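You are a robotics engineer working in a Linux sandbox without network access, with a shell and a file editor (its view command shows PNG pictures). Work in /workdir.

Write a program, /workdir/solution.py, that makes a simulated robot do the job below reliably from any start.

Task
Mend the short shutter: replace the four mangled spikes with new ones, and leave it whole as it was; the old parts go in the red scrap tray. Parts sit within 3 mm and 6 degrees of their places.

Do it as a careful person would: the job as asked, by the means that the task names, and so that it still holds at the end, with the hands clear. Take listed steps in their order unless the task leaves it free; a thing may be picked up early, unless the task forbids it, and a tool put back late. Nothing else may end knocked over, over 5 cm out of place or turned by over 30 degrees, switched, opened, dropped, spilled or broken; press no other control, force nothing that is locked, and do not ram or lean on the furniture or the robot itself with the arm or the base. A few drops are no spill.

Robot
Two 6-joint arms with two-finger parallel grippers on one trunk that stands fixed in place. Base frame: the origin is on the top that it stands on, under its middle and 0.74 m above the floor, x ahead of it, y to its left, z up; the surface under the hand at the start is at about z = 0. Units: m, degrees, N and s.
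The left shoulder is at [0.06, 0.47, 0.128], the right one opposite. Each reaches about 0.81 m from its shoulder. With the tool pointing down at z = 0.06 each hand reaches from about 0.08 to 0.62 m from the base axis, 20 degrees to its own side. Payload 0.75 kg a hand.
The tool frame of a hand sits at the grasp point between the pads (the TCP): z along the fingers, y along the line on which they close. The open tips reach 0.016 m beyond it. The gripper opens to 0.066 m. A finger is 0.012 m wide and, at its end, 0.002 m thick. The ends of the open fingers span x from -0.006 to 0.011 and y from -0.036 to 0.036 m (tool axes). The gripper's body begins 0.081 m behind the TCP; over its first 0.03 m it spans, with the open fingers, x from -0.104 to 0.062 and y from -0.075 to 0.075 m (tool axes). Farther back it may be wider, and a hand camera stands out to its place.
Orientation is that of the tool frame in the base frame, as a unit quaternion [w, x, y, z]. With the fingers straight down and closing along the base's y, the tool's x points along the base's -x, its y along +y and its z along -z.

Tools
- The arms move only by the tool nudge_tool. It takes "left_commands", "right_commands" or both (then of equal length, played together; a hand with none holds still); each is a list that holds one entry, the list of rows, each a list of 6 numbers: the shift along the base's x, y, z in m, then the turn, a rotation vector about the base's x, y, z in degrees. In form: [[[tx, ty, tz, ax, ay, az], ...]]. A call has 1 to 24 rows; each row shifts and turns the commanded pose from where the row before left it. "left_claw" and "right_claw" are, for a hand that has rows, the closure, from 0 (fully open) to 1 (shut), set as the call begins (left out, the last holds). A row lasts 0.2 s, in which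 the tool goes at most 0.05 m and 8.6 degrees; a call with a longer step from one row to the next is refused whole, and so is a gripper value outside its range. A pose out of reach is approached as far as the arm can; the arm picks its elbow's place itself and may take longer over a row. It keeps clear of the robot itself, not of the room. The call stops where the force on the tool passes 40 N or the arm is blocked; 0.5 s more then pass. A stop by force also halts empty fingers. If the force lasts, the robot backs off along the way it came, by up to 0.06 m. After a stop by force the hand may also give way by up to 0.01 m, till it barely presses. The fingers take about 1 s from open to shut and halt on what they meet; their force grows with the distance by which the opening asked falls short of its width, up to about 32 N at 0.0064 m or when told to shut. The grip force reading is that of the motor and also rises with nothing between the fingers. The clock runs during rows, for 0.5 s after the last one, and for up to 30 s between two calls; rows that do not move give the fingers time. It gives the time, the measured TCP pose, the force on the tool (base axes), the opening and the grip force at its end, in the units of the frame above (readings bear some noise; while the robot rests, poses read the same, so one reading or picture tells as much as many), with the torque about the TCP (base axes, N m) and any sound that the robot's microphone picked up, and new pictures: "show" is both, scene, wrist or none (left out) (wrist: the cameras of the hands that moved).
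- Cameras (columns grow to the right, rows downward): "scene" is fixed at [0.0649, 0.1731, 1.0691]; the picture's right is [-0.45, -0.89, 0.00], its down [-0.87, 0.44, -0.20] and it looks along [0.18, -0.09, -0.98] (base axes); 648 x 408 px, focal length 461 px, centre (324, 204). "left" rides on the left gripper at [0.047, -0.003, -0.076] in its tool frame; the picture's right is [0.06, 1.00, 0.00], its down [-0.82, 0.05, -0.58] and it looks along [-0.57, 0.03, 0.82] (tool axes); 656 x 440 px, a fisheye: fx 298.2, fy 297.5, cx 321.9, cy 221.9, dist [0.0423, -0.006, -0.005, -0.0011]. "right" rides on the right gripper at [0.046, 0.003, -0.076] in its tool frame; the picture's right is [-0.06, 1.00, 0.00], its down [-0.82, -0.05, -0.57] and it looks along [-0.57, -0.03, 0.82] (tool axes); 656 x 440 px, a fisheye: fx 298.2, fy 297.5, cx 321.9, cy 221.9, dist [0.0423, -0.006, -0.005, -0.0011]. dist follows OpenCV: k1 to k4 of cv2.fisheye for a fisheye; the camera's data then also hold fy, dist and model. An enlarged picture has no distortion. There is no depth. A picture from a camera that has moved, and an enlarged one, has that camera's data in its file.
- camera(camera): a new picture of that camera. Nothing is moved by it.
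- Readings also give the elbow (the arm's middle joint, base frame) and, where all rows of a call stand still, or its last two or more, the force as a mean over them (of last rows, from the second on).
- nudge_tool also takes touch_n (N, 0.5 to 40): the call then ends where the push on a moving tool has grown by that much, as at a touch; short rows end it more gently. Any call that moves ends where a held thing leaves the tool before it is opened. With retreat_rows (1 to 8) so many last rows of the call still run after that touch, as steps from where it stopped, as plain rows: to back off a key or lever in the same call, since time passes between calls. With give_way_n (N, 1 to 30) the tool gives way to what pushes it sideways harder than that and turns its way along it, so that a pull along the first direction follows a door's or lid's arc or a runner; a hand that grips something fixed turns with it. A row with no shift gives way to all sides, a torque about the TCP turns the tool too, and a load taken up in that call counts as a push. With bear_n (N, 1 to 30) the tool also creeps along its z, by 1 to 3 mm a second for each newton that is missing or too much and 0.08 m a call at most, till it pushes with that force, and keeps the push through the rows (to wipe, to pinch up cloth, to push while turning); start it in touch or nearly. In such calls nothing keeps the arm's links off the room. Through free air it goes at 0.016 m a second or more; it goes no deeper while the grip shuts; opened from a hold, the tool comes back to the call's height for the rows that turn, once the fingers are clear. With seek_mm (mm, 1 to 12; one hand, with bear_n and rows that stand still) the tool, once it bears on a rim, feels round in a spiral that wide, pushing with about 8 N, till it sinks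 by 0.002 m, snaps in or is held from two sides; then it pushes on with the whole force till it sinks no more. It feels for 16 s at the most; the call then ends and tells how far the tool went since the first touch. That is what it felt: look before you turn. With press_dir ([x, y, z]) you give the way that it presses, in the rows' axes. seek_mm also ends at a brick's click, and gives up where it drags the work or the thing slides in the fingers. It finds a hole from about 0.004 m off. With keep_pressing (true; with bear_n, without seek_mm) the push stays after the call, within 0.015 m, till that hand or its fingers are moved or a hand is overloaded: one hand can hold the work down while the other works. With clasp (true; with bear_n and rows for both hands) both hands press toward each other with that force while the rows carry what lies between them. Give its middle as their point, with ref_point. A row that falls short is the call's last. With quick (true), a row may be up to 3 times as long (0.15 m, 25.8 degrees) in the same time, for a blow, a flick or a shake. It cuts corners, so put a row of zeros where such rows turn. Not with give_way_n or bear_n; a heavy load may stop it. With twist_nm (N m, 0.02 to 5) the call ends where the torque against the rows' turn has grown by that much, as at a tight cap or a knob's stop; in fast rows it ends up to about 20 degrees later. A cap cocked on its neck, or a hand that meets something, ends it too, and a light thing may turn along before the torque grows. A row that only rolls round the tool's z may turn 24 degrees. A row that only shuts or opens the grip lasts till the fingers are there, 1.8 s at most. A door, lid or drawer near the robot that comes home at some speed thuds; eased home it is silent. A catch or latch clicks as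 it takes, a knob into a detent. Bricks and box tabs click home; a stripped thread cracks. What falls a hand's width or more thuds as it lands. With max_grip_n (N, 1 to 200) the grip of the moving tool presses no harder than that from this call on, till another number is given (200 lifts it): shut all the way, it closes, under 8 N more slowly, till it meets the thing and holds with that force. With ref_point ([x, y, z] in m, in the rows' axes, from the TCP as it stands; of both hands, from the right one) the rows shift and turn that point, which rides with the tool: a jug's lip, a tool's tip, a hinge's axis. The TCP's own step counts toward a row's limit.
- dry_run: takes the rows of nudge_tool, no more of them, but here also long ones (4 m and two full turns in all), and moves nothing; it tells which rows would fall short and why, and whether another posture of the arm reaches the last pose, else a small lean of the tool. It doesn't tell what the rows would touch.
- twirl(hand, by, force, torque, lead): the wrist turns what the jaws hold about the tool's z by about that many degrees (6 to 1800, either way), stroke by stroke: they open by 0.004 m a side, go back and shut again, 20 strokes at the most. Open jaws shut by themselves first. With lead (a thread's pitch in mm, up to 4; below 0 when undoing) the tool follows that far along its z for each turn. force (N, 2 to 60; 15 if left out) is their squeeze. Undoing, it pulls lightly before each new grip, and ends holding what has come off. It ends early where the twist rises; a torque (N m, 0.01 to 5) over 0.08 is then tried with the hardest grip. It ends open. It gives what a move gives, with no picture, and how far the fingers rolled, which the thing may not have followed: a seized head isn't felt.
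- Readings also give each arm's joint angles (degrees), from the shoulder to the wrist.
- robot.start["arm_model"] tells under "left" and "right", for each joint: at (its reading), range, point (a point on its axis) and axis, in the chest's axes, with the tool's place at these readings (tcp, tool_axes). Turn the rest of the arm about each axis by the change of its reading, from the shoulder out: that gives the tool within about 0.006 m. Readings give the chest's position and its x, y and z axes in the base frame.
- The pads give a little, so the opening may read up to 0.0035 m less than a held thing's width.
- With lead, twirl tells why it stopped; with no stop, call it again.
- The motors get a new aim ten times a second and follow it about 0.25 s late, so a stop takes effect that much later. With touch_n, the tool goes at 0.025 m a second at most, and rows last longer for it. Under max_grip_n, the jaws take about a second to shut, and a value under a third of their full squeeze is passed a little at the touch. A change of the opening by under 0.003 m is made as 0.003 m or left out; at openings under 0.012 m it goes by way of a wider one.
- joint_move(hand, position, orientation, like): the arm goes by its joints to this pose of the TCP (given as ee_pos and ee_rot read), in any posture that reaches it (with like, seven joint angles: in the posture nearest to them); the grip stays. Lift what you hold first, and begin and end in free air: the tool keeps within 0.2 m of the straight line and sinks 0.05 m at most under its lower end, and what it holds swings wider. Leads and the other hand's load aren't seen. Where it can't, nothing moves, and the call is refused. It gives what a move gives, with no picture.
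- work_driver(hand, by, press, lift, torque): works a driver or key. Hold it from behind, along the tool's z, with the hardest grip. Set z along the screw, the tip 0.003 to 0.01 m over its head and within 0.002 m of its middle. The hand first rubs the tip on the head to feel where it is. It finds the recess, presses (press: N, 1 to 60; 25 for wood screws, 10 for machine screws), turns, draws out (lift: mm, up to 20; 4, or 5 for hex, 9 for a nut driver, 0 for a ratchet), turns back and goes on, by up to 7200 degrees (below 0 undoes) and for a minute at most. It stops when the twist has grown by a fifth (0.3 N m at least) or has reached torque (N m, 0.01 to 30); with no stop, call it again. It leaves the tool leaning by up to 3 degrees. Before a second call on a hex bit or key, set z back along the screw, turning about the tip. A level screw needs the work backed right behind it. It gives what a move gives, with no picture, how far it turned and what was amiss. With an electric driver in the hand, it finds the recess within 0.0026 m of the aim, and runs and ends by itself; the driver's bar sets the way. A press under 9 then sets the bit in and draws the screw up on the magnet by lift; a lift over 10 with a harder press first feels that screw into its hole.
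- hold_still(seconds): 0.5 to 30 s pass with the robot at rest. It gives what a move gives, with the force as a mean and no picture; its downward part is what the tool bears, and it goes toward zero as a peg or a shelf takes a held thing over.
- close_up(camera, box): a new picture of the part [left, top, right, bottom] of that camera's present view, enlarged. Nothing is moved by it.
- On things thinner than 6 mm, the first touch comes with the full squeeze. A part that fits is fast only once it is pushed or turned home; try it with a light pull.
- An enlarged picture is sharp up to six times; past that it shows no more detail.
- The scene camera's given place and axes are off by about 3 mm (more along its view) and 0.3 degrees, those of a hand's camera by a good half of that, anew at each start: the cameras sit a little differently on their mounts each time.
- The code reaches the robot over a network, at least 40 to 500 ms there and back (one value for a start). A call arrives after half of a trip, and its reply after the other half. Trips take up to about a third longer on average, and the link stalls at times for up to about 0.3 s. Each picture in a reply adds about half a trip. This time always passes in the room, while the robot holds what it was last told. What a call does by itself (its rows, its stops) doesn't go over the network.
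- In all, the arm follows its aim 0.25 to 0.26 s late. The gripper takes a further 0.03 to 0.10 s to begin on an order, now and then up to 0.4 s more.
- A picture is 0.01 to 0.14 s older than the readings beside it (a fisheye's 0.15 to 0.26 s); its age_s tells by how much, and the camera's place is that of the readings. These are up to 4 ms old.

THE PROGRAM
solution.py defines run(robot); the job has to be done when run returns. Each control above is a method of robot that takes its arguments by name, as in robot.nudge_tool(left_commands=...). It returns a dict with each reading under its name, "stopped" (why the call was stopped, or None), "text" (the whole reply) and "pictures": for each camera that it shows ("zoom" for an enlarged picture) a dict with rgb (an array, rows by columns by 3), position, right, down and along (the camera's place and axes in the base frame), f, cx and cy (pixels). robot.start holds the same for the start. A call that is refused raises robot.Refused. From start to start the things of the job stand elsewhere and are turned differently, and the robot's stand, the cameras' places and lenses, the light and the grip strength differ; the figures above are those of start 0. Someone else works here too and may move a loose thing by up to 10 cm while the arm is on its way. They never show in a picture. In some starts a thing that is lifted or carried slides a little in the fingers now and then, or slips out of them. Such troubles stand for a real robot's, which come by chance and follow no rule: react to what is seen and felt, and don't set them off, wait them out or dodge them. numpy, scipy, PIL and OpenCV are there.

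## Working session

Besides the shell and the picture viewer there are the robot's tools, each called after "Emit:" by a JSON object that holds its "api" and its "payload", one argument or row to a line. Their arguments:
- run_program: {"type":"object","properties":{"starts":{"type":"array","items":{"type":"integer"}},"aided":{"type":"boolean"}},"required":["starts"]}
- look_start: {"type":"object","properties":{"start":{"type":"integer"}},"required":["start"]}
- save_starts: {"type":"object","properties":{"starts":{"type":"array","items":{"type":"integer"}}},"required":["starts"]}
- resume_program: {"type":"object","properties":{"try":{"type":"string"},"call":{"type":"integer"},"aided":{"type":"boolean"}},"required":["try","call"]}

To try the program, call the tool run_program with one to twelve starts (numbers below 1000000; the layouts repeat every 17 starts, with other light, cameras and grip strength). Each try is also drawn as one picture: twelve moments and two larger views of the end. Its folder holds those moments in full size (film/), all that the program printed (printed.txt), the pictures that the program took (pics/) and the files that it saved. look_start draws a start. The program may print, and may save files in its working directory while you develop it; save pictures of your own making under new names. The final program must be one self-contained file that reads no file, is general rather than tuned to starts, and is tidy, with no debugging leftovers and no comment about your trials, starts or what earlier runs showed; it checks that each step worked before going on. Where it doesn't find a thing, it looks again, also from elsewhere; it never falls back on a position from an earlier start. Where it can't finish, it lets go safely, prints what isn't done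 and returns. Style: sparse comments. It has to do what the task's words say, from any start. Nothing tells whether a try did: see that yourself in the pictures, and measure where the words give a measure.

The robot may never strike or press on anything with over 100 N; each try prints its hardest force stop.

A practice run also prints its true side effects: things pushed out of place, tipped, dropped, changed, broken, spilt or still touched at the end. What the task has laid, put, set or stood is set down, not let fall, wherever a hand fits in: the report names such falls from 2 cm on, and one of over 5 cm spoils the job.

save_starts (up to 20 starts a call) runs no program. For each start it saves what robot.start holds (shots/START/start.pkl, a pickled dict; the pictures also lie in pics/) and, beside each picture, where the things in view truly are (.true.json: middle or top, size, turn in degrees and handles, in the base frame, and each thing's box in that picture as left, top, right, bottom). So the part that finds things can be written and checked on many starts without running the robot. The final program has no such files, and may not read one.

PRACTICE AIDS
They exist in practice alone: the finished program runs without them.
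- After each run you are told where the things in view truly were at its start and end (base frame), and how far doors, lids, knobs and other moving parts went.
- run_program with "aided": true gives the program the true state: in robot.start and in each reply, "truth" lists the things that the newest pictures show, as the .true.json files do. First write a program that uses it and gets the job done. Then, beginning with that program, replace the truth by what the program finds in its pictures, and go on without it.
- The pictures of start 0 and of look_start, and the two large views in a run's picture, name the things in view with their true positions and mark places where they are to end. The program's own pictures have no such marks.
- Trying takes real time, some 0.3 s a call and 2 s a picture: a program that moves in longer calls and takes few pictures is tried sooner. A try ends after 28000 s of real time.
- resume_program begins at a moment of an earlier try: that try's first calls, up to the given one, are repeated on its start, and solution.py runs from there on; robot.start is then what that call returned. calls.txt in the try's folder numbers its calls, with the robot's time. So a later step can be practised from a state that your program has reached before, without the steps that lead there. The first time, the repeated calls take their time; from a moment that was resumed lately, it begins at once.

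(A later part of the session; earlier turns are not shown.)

```bash
cd /workdir/dev; cat src/b_things.py src/d_arm.py; cat dbg.py inject.py build.sh t_spots.py lib.py summ.sh
```

```text
def peaks(score, least, spacing, count):
    """The places of the highest scores, at least spacing cells apart."""
    score, places = score.copy(), []
    while len(places) < count and score.max() > least:
        x, y = np.unravel_index(score.argmax(), score.shape)
        places.append(np.array([x, y]))
        cv2.circle(score, (int(y), int(x)), spacing, -1.0, -1)
    return places


def is_red(colour):
    return (colour[..., 0] > 1.9 * colour[..., 1]) & (colour[..., 0] > 55)


def is_wood(colour):
    red, green, blue = np.moveaxis(colour, -1, 0)
    return (red > 1.65 * blue) & (red > 1.15 * green) & (red < 1.9 * green) & (red > 60)


def find_tray(view):
    """The tray's floor, with x along its length."""
    corner, cell = np.array([-0.05, -0.65]), 0.004
    colour = view.plan(corner, (190, 220), cell, (TRAY_RIM_Z + TRAY_FLOOR_Z) / 2)
    votes = np.where(is_red(colour), 1.0, np.where(colour.max(-1) > 75, -1.0, 0.0))
    score, tray = best_rectangle(votes, corner, cell, TRAY, 0.02)
    return raised(tray, TRAY_FLOOR_Z) if score > 0.45 else None


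def find_stock(view):
    """The heads of the new spikes that stand in the wooden block."""
    corner, cell = np.array([0.0, -0.05]), 0.002
    blue = blueness(view.plan(corner, (360, 400), cell, STOCK_Z + HEAD_HALF)) > 0.0
    radius = np.linalg.norm(grid((0.02, cell), (0.02, cell)), axis=1).reshape(21, 21)
    inner, outer = radius < 0.007, (radius > 0.014) & (radius < 0.02)
    score = cv2.filter2D(blue.astype(np.float32), -1, inner / inner.sum() - outer / outer.sum())
    heads = [np.r_[corner + cell * place, STOCK_Z] for place in peaks(score, 0.55, 12, 12)]
    return [head for head in heads if is_wood(view.at([ring(0.017) + [*head[:2], BLOCK_Z]])).mean() > 0.3]


def find_hole(view, near):
    """The middle of the open hole at about that place, or None."""
    places = near + grid((0.004, 0.0004), (0.004, 0.0004), (0, 1))
    inner, outer = (view.at(places[:, None] + ring(radius)).mean(-1) for radius in (0.003, 0.0056))
    darkness = np.clip(1 - inner / (np.median(outer, axis=1, keepdims=True) + 5), 0, 0.5).mean(1)
    darkness -= np.clip(1 - outer / (np.median(outer, axis=1, keepdims=True) + 5), 0, 0.5).mean(1)
    return places[darkness > darkness.max() - 0.02].mean(0) if darkness.max() > 0.35 else None


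def hole_state(view, hole):
    """'empty', 'old' or 'new' by what is in the hole; None if that is unclear."""
    if find_hole(view, hole) is not None:
        return 'empty'
    spike, share = fit_spike(view, spike_at([*hole[:2], SEATED_Z], -UP), sway=0.001)
    colour = np.median(view.at([carry(spike, ring(0.005) - HEAD_HALF * UP)])[0], axis=0)
    if is_old(colour) and share > 0.6:
        return 'old'
    return 'new' if is_new(colour) and share > 0.25 else None


def find_bars(view, middle, half, z, cell=0.0015):
    """Where a spike might lie at the level z, as pairs of middle and direction, the likeliest first."""
    size = 2 * int((half + 0.07) / cell) + 1
    corner = middle[:2] - cell * (size // 2)
    plan = cv2.GaussianBlur(view.plan(corner, (size, size), cell, z), (0, 0), 0.001 / cell)
    shade = np.log(plan + 12)
    along = np.abs(np.arange(-0.066, 0.0661, cell))
    inner, outer = along < 0.036, along > 0.047
    shape = (inner / inner.sum() - 0.7 * outer / outer.sum())[:, None]
    best, way = np.zeros((size, size), np.float32), np.zeros((size, size))
    for yaw in range(-90, 90, 4):
        spin = cv2.getRotationMatrix2D((size // 2, size // 2), -yaw, 1)
        turned = cv2.warpAffine(shade, spin, (size, size), borderMode=cv2.BORDER_REPLICATE)
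        sides = [turned - np.roll(turned, round(s * 0.0075 / cell), 1) for s in (-1, 1)]
        ridge = np.minimum(*map(unlikeness, sides)) * ((sides[0] * sides[1]).sum(-1) > 0)
        score = cv2.filter2D(np.minimum(ridge / 0.3, 1), -1, shape)
        score = cv2.warpAffine(score, spin, (size, size), flags=cv2.WARP_INVERSE_MAP | cv2.INTER_LINEAR)
        way[score > best], best = yaw, np.maximum(score, best)
    places = [p for p in peaks(best, 0.4, int(0.025 / cell), 12) if np.abs(p - size // 2).max() * cell <= half]
    return [(np.r_[corner + cell * p, z], level(way[tuple(p)])) for p in places]


def free_lane(view, tray, yaw):
    """Where in the tray a spike's tip is best set down, for the spike to lie behind it along yaw."""
    strip = (grid((0.06, 0.008), (0.016, 0.008)) - [0.052, 0]) @ np.array([level(yaw), level(yaw + 90)])
    tips = carry(tray, grid((0.08, 0.004), (0.056, 0.004), (0, 1)))
    room = (TRAY - np.abs(carry(np.linalg.inv(tray), tips[:, None] + strip)[..., :2])).min((1, 2))
    free = is_red(view.at(tips[:, None] + strip)).mean(1)
    return tips[(60 * np.minimum(room, 0.018) + 2 * room + free).argmax()]


def clutter(view, tray):
    """The share of the tray's floor that is covered."""
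    floor = grid((TRAY[0] - 0.01, 0.0015), (TRAY[1] - 0.01, 0.0015), (0, 1))
    return 1 - is_red(view.at(carry(tray, floor)[None])).mean()


def lies_within(frame, half, point):
    return np.all(np.abs(carry(np.linalg.inv(frame), point)[:2]) < half)


def ground_under(shutter, point):
    for half, z in ((RECESS, PANEL_Z), (SHUTTER, RAIL_Z), (DECK, DECK_Z)):
        if lies_within(shutter, half, point):
            return z
    return 0.0


class Arm:
    """Moves one hand in the calibrated frame."""

    PLAY = np.radians([0.1, 0.85, 0.45, 0.06, 0.2, 0.06])

    def __init__(self, robot, side, lying):
        self.robot, self.side, self.lying = robot, side, lying
        self.kin = Kinematics(robot.start, side)
        self.sign = np.sign(self.kin.axes[0, 2])
        self.slack = np.zeros(6)
        self.heard, self.held, self.held_new = '', None, False
        self.fingers_seen = False
        self.update(robot.start)
        self.check_mount(robot.start['pictures'][side])

    def update(self, reply):
        self.q = self.kin.angles(reply[self.side + '_joint angles'], reply[self.side + '_ee_pos'])
        self.gap = reply[self.side + '_finger_gap']
        self.heard += str(reply.get('heard', ''))

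    @property
    def pose(self):
        return self.kin.tool(self.q)

    def bearing(self, point):
        return heading(np.asarray(point) - self.kin.shoulder)

    def posture(self, pose):
        """The joint angles for the pose, with the elbow up and the wrist bent down; or None."""
        bearing = self.bearing(carry(pose, WRIST))
        roll = wrapped(heading(pose[:3, 1]) - 90 - bearing)
        q = self.kin.solve(pose, np.radians([self.sign * bearing, 10, 90, 0, 60, -self.sign * roll]))
        return q if q is not None and q[4] > 0 else None

    def effort(self, *poses):
        """How awkward the worst of the poses is: 0 at ease, infinite out of safe reach."""
        worst = 0.0
        for pose in poses:
            q = self.posture(pose)
            if q is None:
                return np.inf
            _, _, elbow, forearm, wrist, roll = np.abs(np.degrees(q))
            room = np.degrees(np.minimum(q - self.kin.limits[:, 0], self.kin.limits[:, 1] - q)).min()
            clearance = np.linalg.norm((carry(pose, WRIST) - self.kin.shoulder)[:2])
            strains = np.array([(55 - elbow) / 27, (40 - wrist) / 24, (forearm - 40) / 50, (roll - 90) / 70,
                                (20 - room) / 14, (0.22 - clearance) / 0.09])
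            if strains.max() > 1:
                return np.inf
            worst = max(worst, (np.maximum(strains, 0) ** 2).sum())
        return worst

    def easiest(self, choices, poses, least=np.inf):
        """Of the (choice, cost) pairs, the choice whose poses(choice) cost least with their effort."""
        best = None
        for choice, cost in sorted(choices, key=lambda pair: pair[1]):
            if cost < least:
                total = cost + self.effort(*poses(choice))
                if total < least:
                    best, least = choice, total
        return best

    def forget_load(self):
        self.lying.append((self.held_new, self.pose[:3, 3]))
        self.held = None

    def command(self, rows, **options):
        reply = self.robot.nudge_tool(**{self.side + '_commands': [rows]}, **options)
        self.update(reply)
        if reply['stopped']:
            self.slack = np.zeros(6)
        if self.held is not None and (self.gap < 0.002 or 'left the tool' in str(reply['stopped'])):
            self.forget_load()
            raise Trouble('the spike slipped out of the fingers')
        return reply

    def follow(self, path):
        """Takes the joints along the path, their friction taken up ahead."""
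        here, before, slack, rows = self.kin.read(self.q + self.slack), self.q, self.slack, []
        for q in path:
            slack = np.clip(slack + 8 * (q - before), -self.PLAY, self.PLAY)
            aim = self.kin.read(q + slack)
            step = step_between(here, aim)
            parts = int(max(np.linalg.norm(step[:3]) / 0.048, np.linalg.norm(step[3:]) / 0.145)) + 1
            rows += [(np.r_[step[:3], np.degrees(step[3:])] / parts).tolist()] * parts
            here, before = aim, q
        for first in range(0, len(rows), 24):
            stopped = self.command(rows[first:first + 24])['stopped']
            if stopped:
                raise Stop(stopped)
        self.slack = slack

    def move(self, *poses, stride=0.008):
        """Goes along straight lines through the poses."""
        here, path = self.pose, [self.q]
        for pose in poses:
            step = step_between(here, pose)
            count = int(max(np.linalg.norm(step[:3]) / stride, np.linalg.norm(step[3:]) / (4 * stride))) + 1
            for k in range(1, count + 1):
                q = self.kin.solve(nudged(here, step * k / count), path[-1])
                    raise Trouble('the %s arm cannot reach there' % self.side)
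                path.append(q)
            here = pose
        self.follow(path[1:])

    def rise(self, height):
        here, path = self.pose[:3, 3], [self.q]
        for z in np.arange(here[2], height + 0.01, 0.01)[1:]:
            path.append(self.kin.toward(np.r_[here[:2], z], path[-1]))
        self.follow(path[1:])

    def travel(self, pose, height):
        """Goes to the pose by way of that height, as straight as the arm's reach allows."""
        start, goal = self.q, self.posture(pose)
        if goal is None:
            raise Trouble('the %s arm cannot reach there' % self.side)
        ends = self.pose[:3, 3], pose[:3, 3]
        corners = [ends[0], *(np.r_[end[:2], max(end[2], height)] for end in ends), ends[1]]
        path = []
        for leg, (a, b) in enumerate(zip(corners, corners[1:])):
            swing = np.abs(goal - start).max() if leg == 1 else 0
            for share in np.linspace(0, 1, int(max(np.linalg.norm(b - a) / 0.03, swing / 0.11)) + 2)[1:]:
                q = start + np.clip(leg - 1 + share, 0, 1) * (goal - start)
                path.append(self.kin.toward(a + share * (b - a), q))
        self.follow(path[:-1] + [goal])

    def aim(self, pose, point, last=None):
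        """Puts the tool-frame point where it lies in the pose, and leaves the sticky shoulder be.

        Given the last pose of a descent, the shoulder is first set for that.
        """
        offset = pose_of(np.eye(3), point)
        weight = np.array([1, 1, 1, 0.01, 0.01, 0.01])
        final = None if last is None else self.kin.solve(last, self.q)
        for free in (np.arange(6) != 1, np.ones(6)):
            q = self.q if final is None else np.where(free, self.q, final)
            for _ in range(5):
                tool, slopes = self.kin.tool(q), self.kin.slopes(q)
                error = step_between(tool @ offset, pose @ offset)
                slopes[:3] += np.cross(slopes[3:].T, tool[:3, :3] @ point).T
                slopes = slopes * weight[:, None] * free
                q = q + np.linalg.solve(slopes.T @ slopes + 1e-6 * np.eye(6), slopes.T @ (error * weight))
            if np.linalg.norm(error[3:]) < 0.1:
                break
        count = int(np.abs(q - self.q).max() / 0.025) + 1
        self.follow(np.linspace(self.q, q, count + 1)[1:])

    def approach(self, pose, point, heights, tolerance=0.0015):
        """Comes down by these heights over the pose, till the tool-frame point is right above its place."""
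        def offset():
            return carry(self.pose, point) - carry(pose, point)

        self.aim(raised(pose, np.clip(offset()[2] - 0.004, heights[-1], heights[0])), point, pose)
        for height in heights[1:]:
            if offset()[2] > height + 0.003:
                self.aim(raised(pose, height), point)
        for _ in range(4):
            if np.linalg.norm(offset()[:2]) < tolerance and abs(offset()[2] - heights[-1]) < 0.0035:
                break
            self.aim(raised(pose, np.clip(offset()[2] - 0.001, heights[-1] - 0.002, heights[-1])), point)

    def bear(self, force, depth=0.015):
        """Sinks by about that depth, or till the hand pushes down with that force."""
        self.command([[0.0] * 6] * min(int(depth / 0.003) + 2, 24), bear_n=force, press_dir=[0, 0, -1])
        self.slack = np.zeros(6)

    def rest(self, **options):
        return self.command([[0.0] * 6], **options)

    def open(self, width):
        self.rest(**{self.side + '_claw': 1 - width / MAX_GAP})

    def shut(self, force=200):
        self.rest(**{self.side + '_claw': 1.0}, max_grip_n=force)

    def check_mount(self, picture):
        if not self.fingers_seen and self.held is None and self.gap > 0.06:
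            mount = fit_fingers(View(picture, self.kin.mount), self.gap)
            if mount is not None:
                self.kin.mount, self.fingers_seen = mount, True

    def look(self, shutter):
        """A picture from the hand's camera; it refines the calibration where it shows the shutter."""
        picture = self.rest(show='wrist')['pictures'][self.side]
        self.check_mount(picture)
        view = View(picture, self.kin.camera(self.q))
        view.anchored = shutter is not None and self.kin.observe(view, self.q, shutter)
        return view

    def zoom(self, view, points, margin=30):
        """An enlarged picture of the points in the present view."""
        pixels = np.clip(view.pixels(points), 0, view.size)
        low, high = pixels.min(0) - margin, pixels.max(0) + margin
        half = np.clip((high - low).max(), 110, view.size[1]) / 2
        middle = np.clip((low + high) / 2, half, view.size - half)
        box = [int(v) for v in (*(middle - half), *(middle + half))]
        return View(self.robot.close_up(camera=self.side, box=box)['pictures']['zoom'], view.pose)




import pickle, time, traceback, sys
np.set_printoptions(precision=2, suppress=True, linewidth=200)
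_U = np.r_[[1000] * 3, [57.3] * 3]
_log = open('log.txt', 'w')
_n = [0, 0]
_D = {}
def note(*a):
    print(*[('%.2f' % x) if isinstance(x, (float, np.floating)) else x for x in a], file=_log, flush=True)
def save(name, view, **more):
    pickle.dump(dict(pose=view.pose, image=view.raw, focal=view.focal, middle=view.middle, size=view.size, fisheye=view.fisheye, **more), open(name + '.pkl', 'wb'))
_vi = View.__init__
def vi(self, picture, pose):
    _vi(self, picture, pose); self.raw = cv2.imencode('.jpg', np.asarray(picture['rgb'], np.uint8)[:, :, ::-1], [1, 97])[1]
View.__init__ = vi
_cmd = Arm.command
def command(self, rows, **o):
    real = self.robot
    class Spy:
        def nudge_tool(_, **k):
            r = real.nudge_tool(**k); _n[0] += 1
            P = self.kin.tool(self.kin.angles(r[self.side + '_joint angles'], r[self.side + '_ee_pos']))
            note('   ', _n[0], self.side[0], 't', r['time_s'], 'n', len(rows), 'p', (1000 * P[:3, 3]).round(1), 'yaw %.0f ln %.1f' % (heading(P[:3, 1]) - 90, angle_between(P[:3, 2], -UP)), 'F', r[self.side + '_wrist_force'], 'g %.1f' % (1000 * r[self.side + '_finger_gap']),
                 'b%d' % o['bear_n'] if 'bear_n' in o else '', 'HEARD ' + str(r['heard']) if 'heard' in r else '', 'STOP ' + r['stopped'][:110] if r['stopped'] else '', 'SHORT' if any('out of reach' in l for l in r['text'].split('\n')) else '')
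            if 'truth' in r and o.get('show'): note('    truth', [(t['name'][0], t['centre'], t.get('tilt'), t.get('yaw')) for t in r['truth'] if t['name'].endswith(' spike') and (t.get('tilt', 0) > 2 or t['centre'][2] > 0.0465)])
            return r
    self.robot = Spy()
    try: return _cmd(self, rows, **o)
    finally: self.robot = real
Arm.command = command
def _pic(kind, v, **more):
    _n[1] += 1; name = 'v%03d_%s' % (_n[1], kind); save(name, v, **more); return name
def _spy(name, show=None):
    f = globals()[name]
    def g(*a, **k):
        r = f(*a, **k); _D[name] = r
        if show: show(r, *a)
        return r
    globals()[name] = g
for _f in ('fit_edges', 'seek_head', 'seek_axis', 'fit_spike'): _spy(_f)
_mm = lambda v: None if v is None else 1000 * v
_spy('fit_held', lambda r, v, t, h: note('held', _mm(None if r is None else r[:3, 3]), None if r is None else np.array([swing_of(r), swing_of(h), 57.3 * r[1, 2]]), _D['seek_axis'][1], _D['fit_spike'][1]))
_spy('fit_standing', lambda r, v, h: note('standing', _mm(None if r is None else r[:3, 3] - h), _D['seek_head'][1], _D['fit_spike'][1]))
_spy('fit_lying', lambda r, v, m, w, c: note('lying', _mm(m), heading(w), '->', _mm(None if r is None else r[:3, 3]), None if r is None else heading(r[:3, 2])))
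_spy('find_hole', lambda r, v, h: r is not None and note('hole', _mm(r - h)))
_spy('hole_state', lambda r, v, h: note('state', r, _D.get('fit_spike', (0, 0))[1]))
_spy('clutter', lambda r, v, t: note('clutter %.3f' % r, _mm(t[:2, 3])))
_look, _zoom, _scene, _appr = Arm.look, Arm.zoom, Job.scene, Arm.approach
def look(self, sh):
    v = _look(self, sh); r = _D.get('fit_edges', (np.zeros(6), 0, 0, 0))
    note('  look', _pic(self.side[0], v, tool=self.pose, shutter=sh, held=self.held), v.anchored, r[2], r[3], r[0] * _U[:len(r[0])]); return v
def zoom(self, *a):
    v = _zoom(self, *a); _n[0] += 1; note('  zoom', _pic('z', v, tool=self.pose, held=self.held)); return v
def scene(self):
    v = _scene(self); _n[0] += 1; note('  scene', _pic('s', v)); return v
def approach(self, pose, point, *a):
    _appr(self, pose, point, *a); note('approached', 1000 * (carry(self.pose, point) - carry(pose, point)), np.degrees(step_between(self.pose, pose)[3:]))
Arm.look, Arm.zoom, Job.scene, Arm.approach = look, zoom, scene, approach
_count = {}
_hooks = {}
def _wrap(name):
    f = getattr(Job, name)
    def g(self, *a, **k):
        _count[name] = _count.get(name, 0) + 1
        note('==', name, _count[name], *[x.side if isinstance(x, Arm) else x for x in a if not isinstance(x, (View, list)) and not callable(x) and np.size(x) < 5])
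        try:
            if (name, _count[name]) in _hooks: _hooks[name, _count[name]](self, *a)
            return f(self, *a, **k)
        except Exception as e:
            if not hasattr(e, 'told'): note('TROUBLE', name, type(e).__name__, e); e.told = True
            raise
    g.__name__ = name; setattr(Job, name, g)
for _f in ('locate', 'calibrate', 'pull', 'lay', 'lay_on_panel', 'scrap', 'pick_up', 'supply', 'fetch', 'insert', 'press', 'park', 'withdraw', 'gather', 'right_up', 'spot', 'retire'):
    _wrap(_f)


_cmd2 = Arm.command
_plan = {}
def command2(self, rows, **o):
    if not _plan:
        rng = np.random.default_rng(int(np.asarray(self.robot.start['pictures']['scene']['rgb'], np.int64).sum()))
        _plan.update({False: [rng.integers(2, 16), rng.random()], True: [rng.integers(1, 5), rng.random()]})
        note('PLAN', _plan)
    if self.held is not None and len(rows) >= 10 and 'bear_n' not in o:
        p = _plan[bool(self.held_new)]; p[0] -= 1
        if p[0] == 0:
            _cmd2(self, rows[:max(1, int(p[1] * len(rows)))], **o)
            note('INJECT drop', 'new' if self.held_new else 'old')
            for claw in (0.5, 1.0):
                r = self.robot.nudge_tool(**{self.side + '_commands': [[[0.0] * 6]], self.side + '_claw': claw}); note('   heard', r.get('heard'))
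            return _cmd2(self, [[0.0] * 6])
    return _cmd2(self, rows, **o)
Arm.command = command2
cd /workdir/dev; cat src/*.py dbg.py $1 > ../solution.py; python3 -c "import ast;ast.parse(open('../solution.py').read())"
from lib import *
import re
def spots(pats):
    for pat in pats.split(','):
      for p in sorted(glob.glob('../runs/'+pat)):
        L=open(p+'/log.txt').read().split('\n')
        for i,l in enumerate(L):
            if l.startswith('== spot'):
                m=re.match(r'== spot (\d+) \[(.*)\] (\w+) (.*)',l)
                j=i+1
                while j<len(L) and not L[j].startswith('  look') and not L[j].startswith('TROUBLE'): j+=1
                if L[j].startswith('TROUBLE'): continue
                tr=eval(L[j-1].split('truth')[1]) if 'truth' in L[j-1] else []
                yield dict(run=p,n=int(m[1]),place=np.array(m[2].split(),float),new=m[3]=='True',half=float(m[4]),name=L[j].split()[1],truth=tr)
if __name__=='__main__':
    ims=[]
    for spec in sys.argv[1:]:
        run,n=spec.split(':'); s=[s for s in spots(run) if s['n']==int(n)][0]
        v=load(s['run']+'/'+s['name']+'.pkl'); print(spec,s['truth'])
        ims.append(np.clip(v.image[:,:,::-1]*1.2,0,255).astype(np.uint8))
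    while len(ims)%2: ims.append(ims[0]*0)
    cv2.imwrite('/tmp/m.png',np.vstack([np.hstack(ims[k:k+2]) for k in range(0,len(ims),2)]))
import pickle,glob,sys,os
exec(''.join(open(f).read() for f in sorted(glob.glob('/workdir/dev/src/*.py'))))
np.set_printoptions(precision=2,suppress=True,linewidth=170)
def load(path):
    d=pickle.load(open(path,'rb')); v=View.__new__(View); v.__dict__.update(d); v.image=d['image'].astype(np.float32) if d['image'].ndim==3 else cv2.GaussianBlur(cv2.imdecode(d['image'],1)[:,:,::-1].astype(np.float32),(0,0),0.7); return v
def draw(v,pts,img=None,col=(0,255,0),r=1):
    img=np.ascontiguousarray(v.image[:,:,::-1].astype(np.uint8)) if img is None else img
    for p in v.pixels(np.array(pts)).reshape(-1,2):
        if np.all(np.abs(p)<5000): cv2.circle(img,tuple(int(round(c*16)) for c in p),r*12,col,-1,cv2.LINE_AA,4)
    return img
def note(*a): print(*a)
for d in "$@"; do echo "#### $d"; grep -n -E 'TROUBLE|STOP|SHORT|False|thud|Traceback' /workdir/runs/$d/log.txt | cut -c1-${W:-170} | head -${N:-14}; done
```

```bash
cd /workdir/dev; cp -r src src_v4; sh build.sh; grep -c INJECT ../solution.py
```

```text
0
```

Emit:
{"api": "run_program", "payload": {
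  "starts": [1100,1101,1102,1103,1104,1105]
}}

```text
start 1100: the program ran to its end; ended at 554 s after 306 calls; force stops 0; side effects: none; picture: runs/018_start1100/film.png
truly, at the start (base frame, m): short shutter middle [0.348, 0.05, 0.067], turned -90.0 degrees; blue spike middle [0.165, 0.312, 0.045], turned -85.0 degrees; blue spike middle [0.214, 0.317, 0.045], turned -85.0 degrees; blue spike middle [0.266, 0.322, 0.045], turned -85.0 degrees; blue spike middle [0.32, 0.327, 0.045], turned -85.0 degrees; mangled spike middle [0.258, 0.19, 0.046], turned -90.0 degrees; mangled spike middle [0.438, 0.19, 0.046], turned -90.0 degrees; mangled spike middle [0.258, -0.09, 0.046], turned -90.0 degrees; mangled spike middle [0.438, -0.09, 0.046], turned -90.0 degrees; spike tray top [0.46, -0.245, 0.004], turned -87.0 degrees; drilled block middle [0.241, 0.32, 0.02], turned -85.0 degrees; flat brown box inner wall middle [0.303, 0.496, 0.002], turned to -0.0 degrees (shut 90.0, open 0.0); flat brown box wall top middle [0.303, 0.525, 0.002], turned to -0.0 degrees (shut 90.0, open 0.0); flat brown box front wall middle [0.303, 0.555, 0.002], turned to -0.0 degrees (shut 90.0, open 0.0); flat brown box right front ear middle [0.416, 0.556, 0.002], turned to -0.0 degrees (shut 90.0, open 0.0); leaflet middle [0.62, 0.064, 0.133], turned -93.0 degrees
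truly, at the end (base frame, m): short shutter middle [0.348, 0.051, 0.067], turned -90.0 degrees; blue spike middle [0.438, 0.19, 0.046], turned -32.0 degrees; blue spike middle [0.258, 0.19, 0.046], turned -140.0 degrees; blue spike middle [0.258, -0.09, 0.046], turned -180.0 degrees; blue spike middle [0.438, -0.09, 0.046], turned -155.0 degrees; mangled spike middle [0.465, -0.264, 0.011], turned -121.0 degrees; mangled spike middle [0.464, -0.221, 0.011], turned 93.0 degrees; mangled spike middle [0.466, -0.244, 0.011], turned -114.0 degrees; mangled spike middle [0.463, -0.283, 0.011], turned -86.0 degrees; spike tray top [0.462, -0.246, 0.004], turned -87.0 degrees; thumb nut middle [0.288, -0.502, 0.008], turned -90.0 degrees; thumb nut middle [0.288, -0.56, 0.008], turned -90.0 degrees; thumb nut middle [0.288, -0.444, 0.008], turned -90.0 degrees; flat brown box inner wall middle [0.303, 0.496, 0.002], turned to -0.0 degrees (shut 90.0, open 0.0); flat brown box wall top middle [0.303, 0.525, 0.002], turned to -0.0 degrees (shut 90.0, open 0.0); flat brown box front wall middle [0.303, 0.555, 0.002], turned to -0.0 degrees (shut 90.0, open 0.0)
truly, parts that move: flat brown box inner wall turns from 90 (shut) to 0 (open) degrees: -0 at the start, -0 to -0 on the way, -0 at the end; flat brown box wall top turns from 90 (shut) to 0 (open) degrees: -0 at the start, -0 to -0 on the way, -0 at the end; flat brown box front wall turns from 90 (shut) to 0 (open) degrees: -0 at the start, -0 to -0 on the way, -0 at the end; flat brown box right front ear turns from 90 (shut) to 0 (open) degrees: -0 at the start, -0 to -0 on the way, -0 at the end; flat brown box left front ear turns from 90 (shut) to 0 (open) degrees: -0 at the start, -0 to -0 on the way, -0 at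 the end

start 1101: the program ran to its end; ended at 493 s after 280 calls; force stops 0; side effects: none; picture: runs/018_start1101/film.png
truly, at the start (base frame, m): short shutter middle [0.348, 0.05, 0.067], turned -90.0 degrees; blue spike middle [0.262, 0.356, 0.045], turned -65.0 degrees; blue spike middle [0.307, 0.376, 0.045], turned -65.0 degrees; blue spike middle [0.354, 0.398, 0.045], turned -65.0 degrees; blue spike middle [0.404, 0.421, 0.045], turned -65.0 degrees; mangled spike middle [0.258, 0.19, 0.046], turned -90.0 degrees; mangled spike middle [0.438, 0.19, 0.046], turned -90.0 degrees; mangled spike middle [0.258, -0.09, 0.046], turned -90.0 degrees; mangled spike middle [0.438, -0.09, 0.046], turned -90.0 degrees; spike tray top [0.382, -0.274, 0.004], turned -80.0 degrees; tank cover middle [0.433, -0.475, 0.02], turned -90.0 degrees; thumb nut middle [0.288, -0.444, 0.008], turned -90.0 degrees; thumb nut middle [0.288, -0.502, 0.008], turned -90.0 degrees; thumb nut middle [0.288, -0.386, 0.008], turned -90.0 degrees; thumb nut middle [0.288, -0.56, 0.008], turned -90.0 degrees; paint tank middle [0.328, -0.695, 0.071], turned -90.0 degrees
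truly, at the end (base frame, m): short shutter middle [0.348, 0.05, 0.067], turned -90.0 degrees; blue spike middle [0.438, 0.19, 0.046], turned -47.0 degrees; blue spike middle [0.258, 0.19, 0.046], turned -138.0 degrees; blue spike middle [0.438, -0.09, 0.046], turned -133.0 degrees; blue spike middle [0.258, -0.09, 0.046], turned -144.0 degrees; mangled spike middle [0.387, -0.312, 0.011], turned -97.0 degrees; mangled spike middle [0.383, -0.295, 0.016], turned 109.0 degrees; mangled spike middle [0.383, -0.286, 0.011], turned 96.0 degrees; mangled spike middle [0.38, -0.261, 0.011], turned -101.0 degrees; spike tray top [0.382, -0.274, 0.004], turned -80.0 degrees; thumb nut middle [0.288, -0.502, 0.008], turned -90.0 degrees; thumb nut middle [0.288, -0.444, 0.008], turned -90.0 degrees; thumb nut middle [0.288, -0.56, 0.008], turned -90.0 degrees; flat brown box inner wall middle [0.303, 0.496, 0.002], turned to -0.0 degrees (shut 90.0, open 0.0); flat brown box wall top middle [0.303, 0.525, 0.002], turned to -0.0 degrees (shut 90.0, open 0.0); flat brown box front wall middle [0.303, 0.555, 0.002], turned to -0.0 degrees (shut 90.0, open 0.0)
truly, parts that move: flat brown box inner wall turns from 90 (shut) to 0 (open) degrees: -0 at the start, -0 to -0 on the way, -0 at the end; flat brown box wall top turns from 90 (shut) to 0 (open) degrees: -0 at the start, -0 to -0 on the way, -0 at the end; flat brown box front wall turns from 90 (shut) to 0 (open) degrees: -0 at the start, -0 to -0 on the way, -0 at the end; flat brown box left front ear turns from 90 (shut) to 0 (open) degrees: -0 at the start, -0 to -0 on the way, -0 at the end; flat brown box right front ear turns from 90 (shut) to 0 (open) degrees: -0 at the start, -0 to -0 on the way, -0 at the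 end; flat brown box right side turns from 90 (shut) to 0 (open) degrees: -0 at the start, -0 to -0 on the way, -0 at the end

start 1102: the program ran to its end; ended at 1213 s after 805 calls; force stops 0; side effects: none; picture: runs/018_start1102/film.png
truly, at the start (base frame, m): short shutter middle [0.348, 0.15, 0.067], turned -90.0 degrees; blue spike middle [0.397, 0.415, 0.045], turned -78.0 degrees; blue spike middle [0.446, 0.425, 0.045], turned -78.0 degrees; blue spike middle [0.497, 0.435, 0.045], turned -78.0 degrees; blue spike middle [0.55, 0.446, 0.045], turned -78.0 degrees; mangled spike middle [0.258, 0.29, 0.046], turned -90.0 degrees; mangled spike middle [0.438, 0.29, 0.046], turned -90.0 degrees; mangled spike middle [0.258, 0.01, 0.046], turned -90.0 degrees; mangled spike middle [0.438, 0.01, 0.046], turned -90.0 degrees; spike tray top [0.364, -0.181, 0.004], turned -95.0 degrees; paint tank middle [0.328, -0.595, 0.071], turned -90.0 degrees; thumb nut middle [0.288, -0.46, 0.008], turned -90.0 degrees; tank cover middle [0.433, -0.375, 0.02], turned -90.0 degrees; thumb nut middle [0.288, -0.402, 0.008], turned -90.0 degrees; thumb nut middle [0.288, -0.344, 0.008], turned -90.0 degrees; thumb nut middle [0.288, -0.286, 0.008], turned -90.0 degrees
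truly, at the end (base frame, m): short shutter middle [0.348, 0.149, 0.067], turned -90.0 degrees; blue spike middle [0.398, 0.416, 0.045], turned -78.0 degrees; blue spike middle [0.447, 0.425, 0.045], turned -78.0 degrees; blue spike middle [0.438, 0.01, 0.046], turned -117.0 degrees; blue spike middle [0.258, 0.01, 0.046], turned -178.0 degrees; mangled spike middle [0.353, 0.091, 0.08], turned -5.0 degrees; mangled spike middle [0.438, 0.29, 0.046], turned -90.0 degrees; mangled spike middle [0.36, -0.195, 0.011], turned 95.0 degrees; mangled spike middle [0.366, -0.157, 0.011], turned -102.0 degrees; spike tray top [0.364, -0.181, 0.004], turned -95.0 degrees; paint tank middle [0.328, -0.595, 0.071], turned -90.0 degrees; thumb nut middle [0.288, -0.46, 0.008], turned -90.0 degrees; thumb nut middle [0.288, -0.402, 0.008], turned -90.0 degrees; flat brown box inner wall middle [0.303, 0.596, 0.002], turned to -0.0 degrees (shut 90.0, open 0.0); flat brown box wall top middle [0.303, 0.625, 0.002], turned to -0.0 degrees (shut 90.0, open 0.0); thumb nut middle [0.288, -0.344, 0.008], turned -90.0 degrees
truly, parts that move: flat brown box inner wall turns from 90 (shut) to 0 (open) degrees: -0 at the start, -0 to -0 on the way, -0 at the end; flat brown box wall top turns from 90 (shut) to 0 (open) degrees: -0 at the start, -0 to -0 on the way, -0 at the end; flat brown box front wall turns from 90 (shut) to 0 (open) degrees: -0 at the start, -0 to -0 on the way, -0 at the end; flat brown box left front ear turns from 90 (shut) to 0 (open) degrees: -0 at the start, -0 to -0 on the way, -0 at the end; flat brown box right front ear turns from 90 (shut) to 0 (open) degrees: -0 at the start, -0 to -0 on the way, -0 at the end
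Not done: the near left hole is empty.
Not done: the far left hole still holds its old spike.
Not done: only 2 of the old spikes were seen into the tray.

start 1103: the program ran to its end; ended at 621 s after 287 calls; force stops 0; side effects: none; picture: runs/018_start1103/film.png
truly, at the start (base frame, m): short shutter middle [0.348, 0.1, 0.067], turned -90.0 degrees; blue spike middle [0.243, 0.442, 0.045], turned -114.0 degrees; blue spike middle [0.289, 0.422, 0.045], turned -114.0 degrees; blue spike middle [0.336, 0.401, 0.045], turned -114.0 degrees; blue spike middle [0.386, 0.378, 0.045], turned -114.0 degrees; mangled spike middle [0.258, 0.24, 0.046], turned -90.0 degrees; mangled spike middle [0.438, 0.24, 0.046], turned -90.0 degrees; mangled spike middle [0.258, -0.04, 0.046], turned -90.0 degrees; mangled spike middle [0.438, -0.04, 0.046], turned -90.0 degrees; spike tray top [0.416, -0.238, 0.004], turned -84.0 degrees; tank cover middle [0.433, -0.425, 0.02], turned -90.0 degrees; thumb nut middle [0.288, -0.452, 0.008], turned -90.0 degrees; thumb nut middle [0.288, -0.51, 0.008], turned -90.0 degrees; thumb nut middle [0.288, -0.394, 0.008], turned -90.0 degrees; paint tank middle [0.328, -0.645, 0.071], turned -90.0 degrees; thumb nut middle [0.288, -0.336, 0.008], turned -90.0 degrees
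truly, at the end (base frame, m): short shutter middle [0.348, 0.1, 0.067], turned -90.0 degrees; blue spike middle [0.438, 0.24, 0.046], turned 171.0 degrees; blue spike middle [0.258, 0.24, 0.046], turned 175.0 degrees; blue spike middle [0.438, -0.04, 0.046], turned 177.0 degrees; blue spike middle [0.258, -0.04, 0.046], turned 159.0 degrees; mangled spike middle [0.418, -0.23, 0.011], turned 86.0 degrees; mangled spike middle [0.419, -0.215, 0.011], turned 96.0 degrees; mangled spike middle [0.416, -0.251, 0.011], turned 90.0 degrees; mangled spike middle [0.42, -0.271, 0.011], turned 91.0 degrees; spike tray top [0.419, -0.238, 0.004], turned -84.0 degrees; paint tank middle [0.328, -0.645, 0.071], turned -90.0 degrees; thumb nut middle [0.288, -0.51, 0.008], turned -90.0 degrees; thumb nut middle [0.288, -0.452, 0.008], turned -90.0 degrees; drilled block middle [0.317, 0.404, 0.02], turned -114.0 degrees; flat brown box inner wall middle [0.303, 0.546, 0.002], turned to -0.0 degrees (shut 90.0, open 0.0); thumb nut middle [0.288, -0.394, 0.008], turned -90.0 degrees
truly, parts that move: flat brown box inner wall turns from 90 (shut) to 0 (open) degrees: -0 at the start, -0 to -0 on the way, -0 at the end; flat brown box wall top turns from 90 (shut) to 0 (open) degrees: -0 at the start, -0 to -0 on the way, -0 at the end; flat brown box front wall turns from 90 (shut) to 0 (open) degrees: -0 at the start, -0 to -0 on the way, -0 at the end; flat brown box left front ear turns from 90 (shut) to 0 (open) degrees: -0 at the start, -0 to -0 on the way, -0 at the end; flat brown box right front ear turns from 90 (shut) to 0 (open) degrees: -0 at the start, -0 to -0 on the way, -0 at the end

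start 1104: the program ran to its end; ended at 616 s after 316 calls; force stops 0; side effects: none; picture: runs/018_start1104/film.png
truly, at the start (base frame, m): short shutter middle [0.348, 0.0, 0.067], turned -90.0 degrees; blue spike middle [0.188, 0.319, 0.045], turned -108.0 degrees; blue spike middle [0.235, 0.304, 0.045], turned -108.0 degrees; blue spike middle [0.285, 0.289, 0.045], turned -108.0 degrees; blue spike middle [0.337, 0.272, 0.045], turned -108.0 degrees; mangled spike middle [0.258, 0.14, 0.046], turned -90.0 degrees; mangled spike middle [0.438, 0.14, 0.046], turned -90.0 degrees; mangled spike middle [0.258, -0.14, 0.046], turned -90.0 degrees; mangled spike middle [0.438, -0.14, 0.046], turned -90.0 degrees; spike tray top [0.254, -0.31, 0.004], turned -104.0 degrees; drilled block middle [0.261, 0.296, 0.02], turned -108.0 degrees; flat brown box inner wall middle [0.303, 0.446, 0.002], turned to -0.0 degrees (shut 90.0, open 0.0); flat brown box wall top middle [0.303, 0.475, 0.002], turned to -0.0 degrees (shut 90.0, open 0.0); leaflet middle [0.639, 0.11, 0.133], turned -88.0 degrees; flat brown box front wall middle [0.303, 0.505, 0.002], turned to -0.0 degrees (shut 90.0, open 0.0); flat brown box right front ear middle [0.416, 0.506, 0.002], turned to -0.0 degrees (shut 90.0, open 0.0)
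truly, at the end (base frame, m): short shutter middle [0.348, 0.0, 0.067], turned -90.0 degrees; blue spike middle [0.438, 0.14, 0.046], turned -149.0 degrees; blue spike middle [0.258, 0.14, 0.046], turned -107.0 degrees; blue spike middle [0.258, -0.14, 0.046], turned -115.0 degrees; blue spike middle [0.438, -0.14, 0.046], turned -177.0 degrees; mangled spike middle [0.24, -0.348, 0.011], turned -116.0 degrees; mangled spike middle [0.248, -0.309, 0.011], turned 62.0 degrees; mangled spike middle [0.247, -0.322, 0.011], turned -105.0 degrees; mangled spike middle [0.257, -0.277, 0.011], turned -107.0 degrees; spike tray top [0.255, -0.31, 0.004], turned -104.0 degrees; thumb nut middle [0.288, -0.494, 0.008], turned -90.0 degrees; thumb nut middle [0.288, -0.552, 0.008], turned -90.0 degrees; thumb nut middle [0.288, -0.436, 0.008], turned -90.0 degrees; flat brown box front wall middle [0.303, 0.505, 0.002], turned to -0.0 degrees (shut 90.0, open 0.0); flat brown box wall top middle [0.303, 0.475, 0.002], turned to -0.0 degrees (shut 90.0, open 0.0); thumb nut middle [0.288, -0.61, 0.008], turned -90.0 degrees
truly, parts that move: flat brown box inner wall turns from 90 (shut) to 0 (open) degrees: -0 at the start, -0 to -0 on the way, -0 at the end; flat brown box wall top turns from 90 (shut) to 0 (open) degrees: -0 at the start, -0 to -0 on the way, -0 at the end; flat brown box front wall turns from 90 (shut) to 0 (open) degrees: -0 at the start, -0 to -0 on the way, -0 at the end; flat brown box right front ear turns from 90 (shut) to 0 (open) degrees: -0 at the start, -0 to -0 on the way, -0 at the end; flat brown box left front ear turns from 90 (shut) to 0 (open) degrees: -0 at the start, -0 to -0 on the way, -0 at the end

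start 1105: the program ran to its end; ended at 579 s after 286 calls; force stops 0; side effects: none; picture: runs/018_start1105/film.png
truly, at the start (base frame, m): short shutter middle [0.348, 0.1, 0.067], turned -90.0 degrees; blue spike middle [0.252, 0.382, 0.045], turned -94.0 degrees; blue spike middle [0.301, 0.378, 0.045], turned -94.0 degrees; blue spike middle [0.353, 0.374, 0.045], turned -94.0 degrees; blue spike middle [0.407, 0.37, 0.045], turned -94.0 degrees; mangled spike middle [0.258, 0.24, 0.046], turned -90.0 degrees; mangled spike middle [0.438, 0.24, 0.046], turned -90.0 degrees; mangled spike middle [0.258, -0.04, 0.046], turned -90.0 degrees; mangled spike middle [0.438, -0.04, 0.046], turned -90.0 degrees; spike tray top [0.325, -0.214, 0.004], turned -78.0 degrees; tank cover middle [0.433, -0.425, 0.02], turned -90.0 degrees; thumb nut middle [0.288, -0.452, 0.008], turned -90.0 degrees; thumb nut middle [0.288, -0.51, 0.008], turned -90.0 degrees; thumb nut middle [0.288, -0.394, 0.008], turned -90.0 degrees; paint tank middle [0.328, -0.645, 0.071], turned -90.0 degrees; thumb nut middle [0.288, -0.336, 0.008], turned -90.0 degrees
truly, at the end (base frame, m): short shutter middle [0.348, 0.1, 0.067], turned -90.0 degrees; blue spike middle [0.438, 0.24, 0.046], turned -84.0 degrees; blue spike middle [0.258, 0.24, 0.046], turned -90.0 degrees; blue spike middle [0.438, -0.04, 0.046], turned -155.0 degrees; blue spike middle [0.258, -0.04, 0.046], turned -173.0 degrees; mangled spike middle [0.333, -0.195, 0.011], turned 91.0 degrees; mangled spike middle [0.332, -0.218, 0.017], turned 90.0 degrees; mangled spike middle [0.329, -0.234, 0.011], turned -95.0 degrees; mangled spike middle [0.325, -0.216, 0.011], turned -97.0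 degrees; spike tray top [0.326, -0.214, 0.004], turned -78.0 degrees; paint tank middle [0.328, -0.645, 0.071], turned -90.0 degrees; thumb nut middle [0.288, -0.51, 0.008], turned -90.0 degrees; thumb nut middle [0.288, -0.452, 0.008], turned -90.0 degrees; flat brown box inner wall middle [0.303, 0.546, 0.002], turned to -0.0 degrees (shut 90.0, open 0.0); thumb nut middle [0.288, -0.394, 0.008], turned -90.0 degrees; drilled block middle [0.328, 0.373, 0.02], turned -97.0 degrees
truly, parts that move: flat brown box inner wall turns from 90 (shut) to 0 (open) degrees: -0 at the start, -0 to -0 on the way, -0 at the end; flat brown box wall top turns from 90 (shut) to 0 (open) degrees: -0 at the start, -0 to -0 on the way, -0 at the end; flat brown box front wall turns from 90 (shut) to 0 (open) degrees: -0 at the start, -0 to -0 on the way, -0 at the end; flat brown box right front ear turns from 90 (shut) to 0 (open) degrees: -0 at the start, -0 to -0 on the way, -0 at the end; flat brown box left front ear turns from 90 (shut) to 0 (open) degrees: -0 at the start, -0 to -0 on the way, -0 at the end
```

```bash
cd /workdir/dev; grep -n -E '^==|TROUBLE|STOP|lying|clutter|state|thud' ../runs/018_start1102/log.txt | cut -c1-200 | sed -n 1,200p
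```

```text
1:== locate 1
2:== park 1 left
4:== park 2 right
7:== calibrate 1
8:== park 3 right
19:== calibrate 2
20:== park 4 left
31:== pull 1 (-1, -1)
37:state old 1.00
44:TROUBLE pull Trouble the fingers came down beside the head
45:== withdraw 1 right
48:== pull 2 (-1, -1)
54:state old 1.00
63:== scrap 1 right
67:== lay 1 right
80:clutter 0.039 [ 366. -178.]
81:== supply 1 (-1, -1)
82:== park 5 right
85:== fetch 1 left 25
99:== insert 1 left (-1, -1)
116:== pull 3 (1, -1)
117:== park 6 left
124:state old 0.92
134:== scrap 2 right
138:== lay 2 right
150:clutter 0.083 [ 366. -178.]
151:== supply 2 (1, -1)
152:== park 7 right
155:== fetch 2 left 28
169:== insert 2 left (1, -1)
186:== press 1 (-1, -1)
187:== park 8 left
194:state new 0.95
202:== press 2 (1, -1)
208:state new 0.51
217:== pull 4 (-1, 1)
218:== park 9 right
225:state old 1.00
234:== lay_on_panel 1 left
235:== lay 3 left
244:== gather 1
245:== spot 1 [0.35 0.1  0.07] False 0.07
251:lying [353.72 100.93  79.5 ] 86.00 -> [355.52 140.9   82.5 ] -91.00
252:== pick_up 1 left False
263:== lay_on_panel 2 left
264:== lay 4 left
270:== gather 2
271:== spot 2 [0.35 0.1  0.07] False 0.07
277:lying [349.22  94.93  79.5 ] -90.00 -> [348.22 135.93  82.5 ] -88.75
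278:== pick_up 2 left False
288:== lay_on_panel 3 left
289:== lay 5 left
295:== gather 3
296:== spot 3 [0.35 0.1  0.07] False 0.07
302:lying [344.72  97.93  79.5 ] -90.00 -> [346.72 138.93  82.5 ] -89.25
303:== pick_up 3 left False
313:== lay_on_panel 4 left
314:== lay 6 left
320:== gather 4
321:== spot 4 [0.35 0.1  0.07] False 0.07
327:lying [346.22  93.43  79.5 ] -90.00 -> [345.22 132.43  82.5 ] -88.50
328:== pick_up 4 left False
340:== lay_on_panel 5 left
341:== lay 7 left
347:== gather 5
348:== spot 5 [0.35 0.1  0.07] False 0.07
354:lying [344.72  91.93  79.5 ] -86.00 -> [342.86 132.9   82.5 ] -85.00
355:== pick_up 5 left False
365:== lay_on_panel 6 left
366:== lay 8 left
372:== gather 6
373:== spot 6 [0.35 0.1  0.07] False 0.07
379:lying [349.22  93.43  79.5 ] 86.00 -> [350.02 133.47  82.5 ] -90.25
380:== pick_up 6 left False
390:== lay_on_panel 7 left
391:== lay 9 left
397:== gather 7
398:== spot 7 [0.35 0.1  0.07] False 0.07
404:lying [346.22  91.93  79.5 ] 86.00 -> [347.02 131.97  82.5 ] -89.50
405:== pick_up 7 left False
415:== lay_on_panel 8 left
416:== lay 10 left
422:== gather 8
423:== spot 8 [0.35 0.1  0.07] False 0.07
429:lying [353.72  93.43  79.5 ] 86.00 -> [355.52 133.4   82.5 ] -92.50
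430:== pick_up 8 left False
440:== lay_on_panel 9 left
441:== lay 11 left
447:== gather 9
448:== spot 9 [0.35 0.1  0.07] False 0.07
454:lying [343.22  91.93  79.5 ] -90.00 -> [345.22 132.93  82.5 ] -88.50
455:== pick_up 9 left False
465:== lay_on_panel 10 left
466:== lay 12 left
472:== gather 10
473:== spot 10 [0.35 0.1  0.07] False 0.07
479:lying [346.22  96.43  79.5 ] 86.00 -> [347.88 134.41  82.5 ] -89.75
480:== pick_up 10 left False
490:== lay_on_panel 11 left
491:== lay 13 left
497:== gather 11
498:== spot 11 [0.35 0.1  0.07] False 0.07
504:lying [343.22  93.43  79.5 ] -90.00 -> [344.22 133.43  82.5 ] -87.75
505:== pick_up 11 left False
515:== lay_on_panel 12 left
516:== lay 14 left
522:== gather 12
523:== spot 12 [0.35 0.1  0.07] False 0.07
529:lying [344.72  90.43  79.5 ] -90.00 -> [346.72 132.43  82.5 ] -89.75
530:== pick_up 12 left False
540:== lay_on_panel 13 left
541:== lay 15 left
547:== gather 13
548:== spot 13 [0.35 0.1  0.07] False 0.07
554:lying [346.22  93.43  79.5 ] 86.00 -> [347.02 133.47  82.5 ] -90.00
555:== pick_up 13 left False
567:== lay_on_panel 14 left
568:== lay 16 left
574:== gather 14
575:== spot 14 [0.35 0.1  0.07] False 0.07
581:lying [350.72  96.43  79.5 ] 86.00 -> [351.52 136.47  82.5 ] -90.25
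582:== pick_up 14 left False
592:== lay_on_panel 15 left
593:== lay 17 left
599:== gather 15
600:== spot 15 [0.35 0.1  0.07] False 0.07
606:lying [344.72  93.43  79.5 ] -90.00 -> [344.72 133.43  82.5 ] -87.75
607:== pick_up 15 left False
617:== lay_on_panel 16 left
618:== lay 18 left
624:== gather 16
625:== spot 16 [0.35 0.1  0.07] False 0.07
631:lying [353.72  93.43  79.5 ] 82.00 -> [357.17 132.33  82.5 ] -96.00
632:== pick_up 16 left False
642:== lay_on_panel 17 left
643:== lay 19 left
649:== gather 17
650:== spot 17 [0.35 0.1  0.07] False 0.07
656:lying [350.72  94.93  79.5 ] 86.00 -> [352.45 133.91  82.5 ] -92.13
657:== pick_up 17 left False
667:== lay_on_panel 18 left
668:== lay 20 left
674:== gather 18
675:== spot 18 [0.35 0.1  0.07] False 0.07
681:lying [347.72  93.43  79.5 ] -90.00 -> [346.72 134.43  82.5 ] -89.75
682:== pick_up 18 left False
692:== lay_on_panel 19 left
693:== lay 21 left
699:== gather 19
700:== spot 19 [0.35 0.1  0.07] False 0.07
706:lying [346.22  96.43  79.5 ] -90.00 -> [345.22 137.43  82.5 ] -89.75
707:== pick_up 19 left False
718:== lay_on_panel 20 left
719:== lay 22 left
725:== gather 20
726:== spot 20 [0.35 0.1  0.07] False 0.07
732:lying [347.72  97.93  79.5 ] 86.00 -> [348.45 136.98  82.5 ] -91.25
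733:== pick_up 20 left False
743:== lay_on_panel 21 left
744:== lay 23 left
750:== gather 21
751:== spot 21 [0.35 0.1  0.07] False 0.07
757:lying [343.22  91.93  79.5 ] -90.00 -> [345.22 132.93  82.5 ] -89.33
758:== pick_up 21 left False
768:== lay_on_panel 22 left
769:== lay 24 left
775:== gather 22
776:== spot 22 [0.35 0.1  0.07] False 0.07
782:lying [350.72  96.43  79.5 ] 86.00 -> [352.45 135.41  82.5 ] -91.67
783:== pick_up 22 left False
793:== lay_on_panel 23 left
794:== lay 25 left
800:== gather 23
801:== spot 23 [0.35 0.1  0.07] False 0.07
807:lying [349.22  96.43  79.5 ] 86.00 -> [349.95 135.48  82.5 ] -91.50
808:== pick_up 23 left False
818:== lay_on_panel 24 left
819:== lay 26 left
825:== gather 24
826:== spot 24 [0.35 0.1  0.07] False 0.07
832:lying [343.22  94.93  79.5 ] -90.00 -> [343.22 133.93  82.5 ] -87.75
833:== pick_up 24 left False
843:== lay_on_panel 25 left
844:== lay 27 left
850:== gather 25
851:== spot 25 [0.35 0.1  0.07] False 0.07
857:lying [352.22  93.43  79.5 ] 86.00 -> [353.88 131.41  82.5 ] -91.75
858:== pick_up 25 left False
868:== lay_on_panel 26 left
869:== lay 28 left
875:== gather 26
876:== spot 26 [0.35 0.1  0.07] False 0.07
882:lying [347.72  94.93  79.5 ] -90.00 -> [348.72 134.93  82.5 ] -91.25
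883:== pick_up 26 left False
893:== lay_on_panel 27 left
894:== lay 29 left
900:== gather 27
901:== spot 27 [0.35 0.1  0.07] False 0.07
907:lying [346.22  96.43  79.5 ] 86.00 -> [346.95 135.48  82.5 ] -90.75
908:== pick_up 27 left False
```

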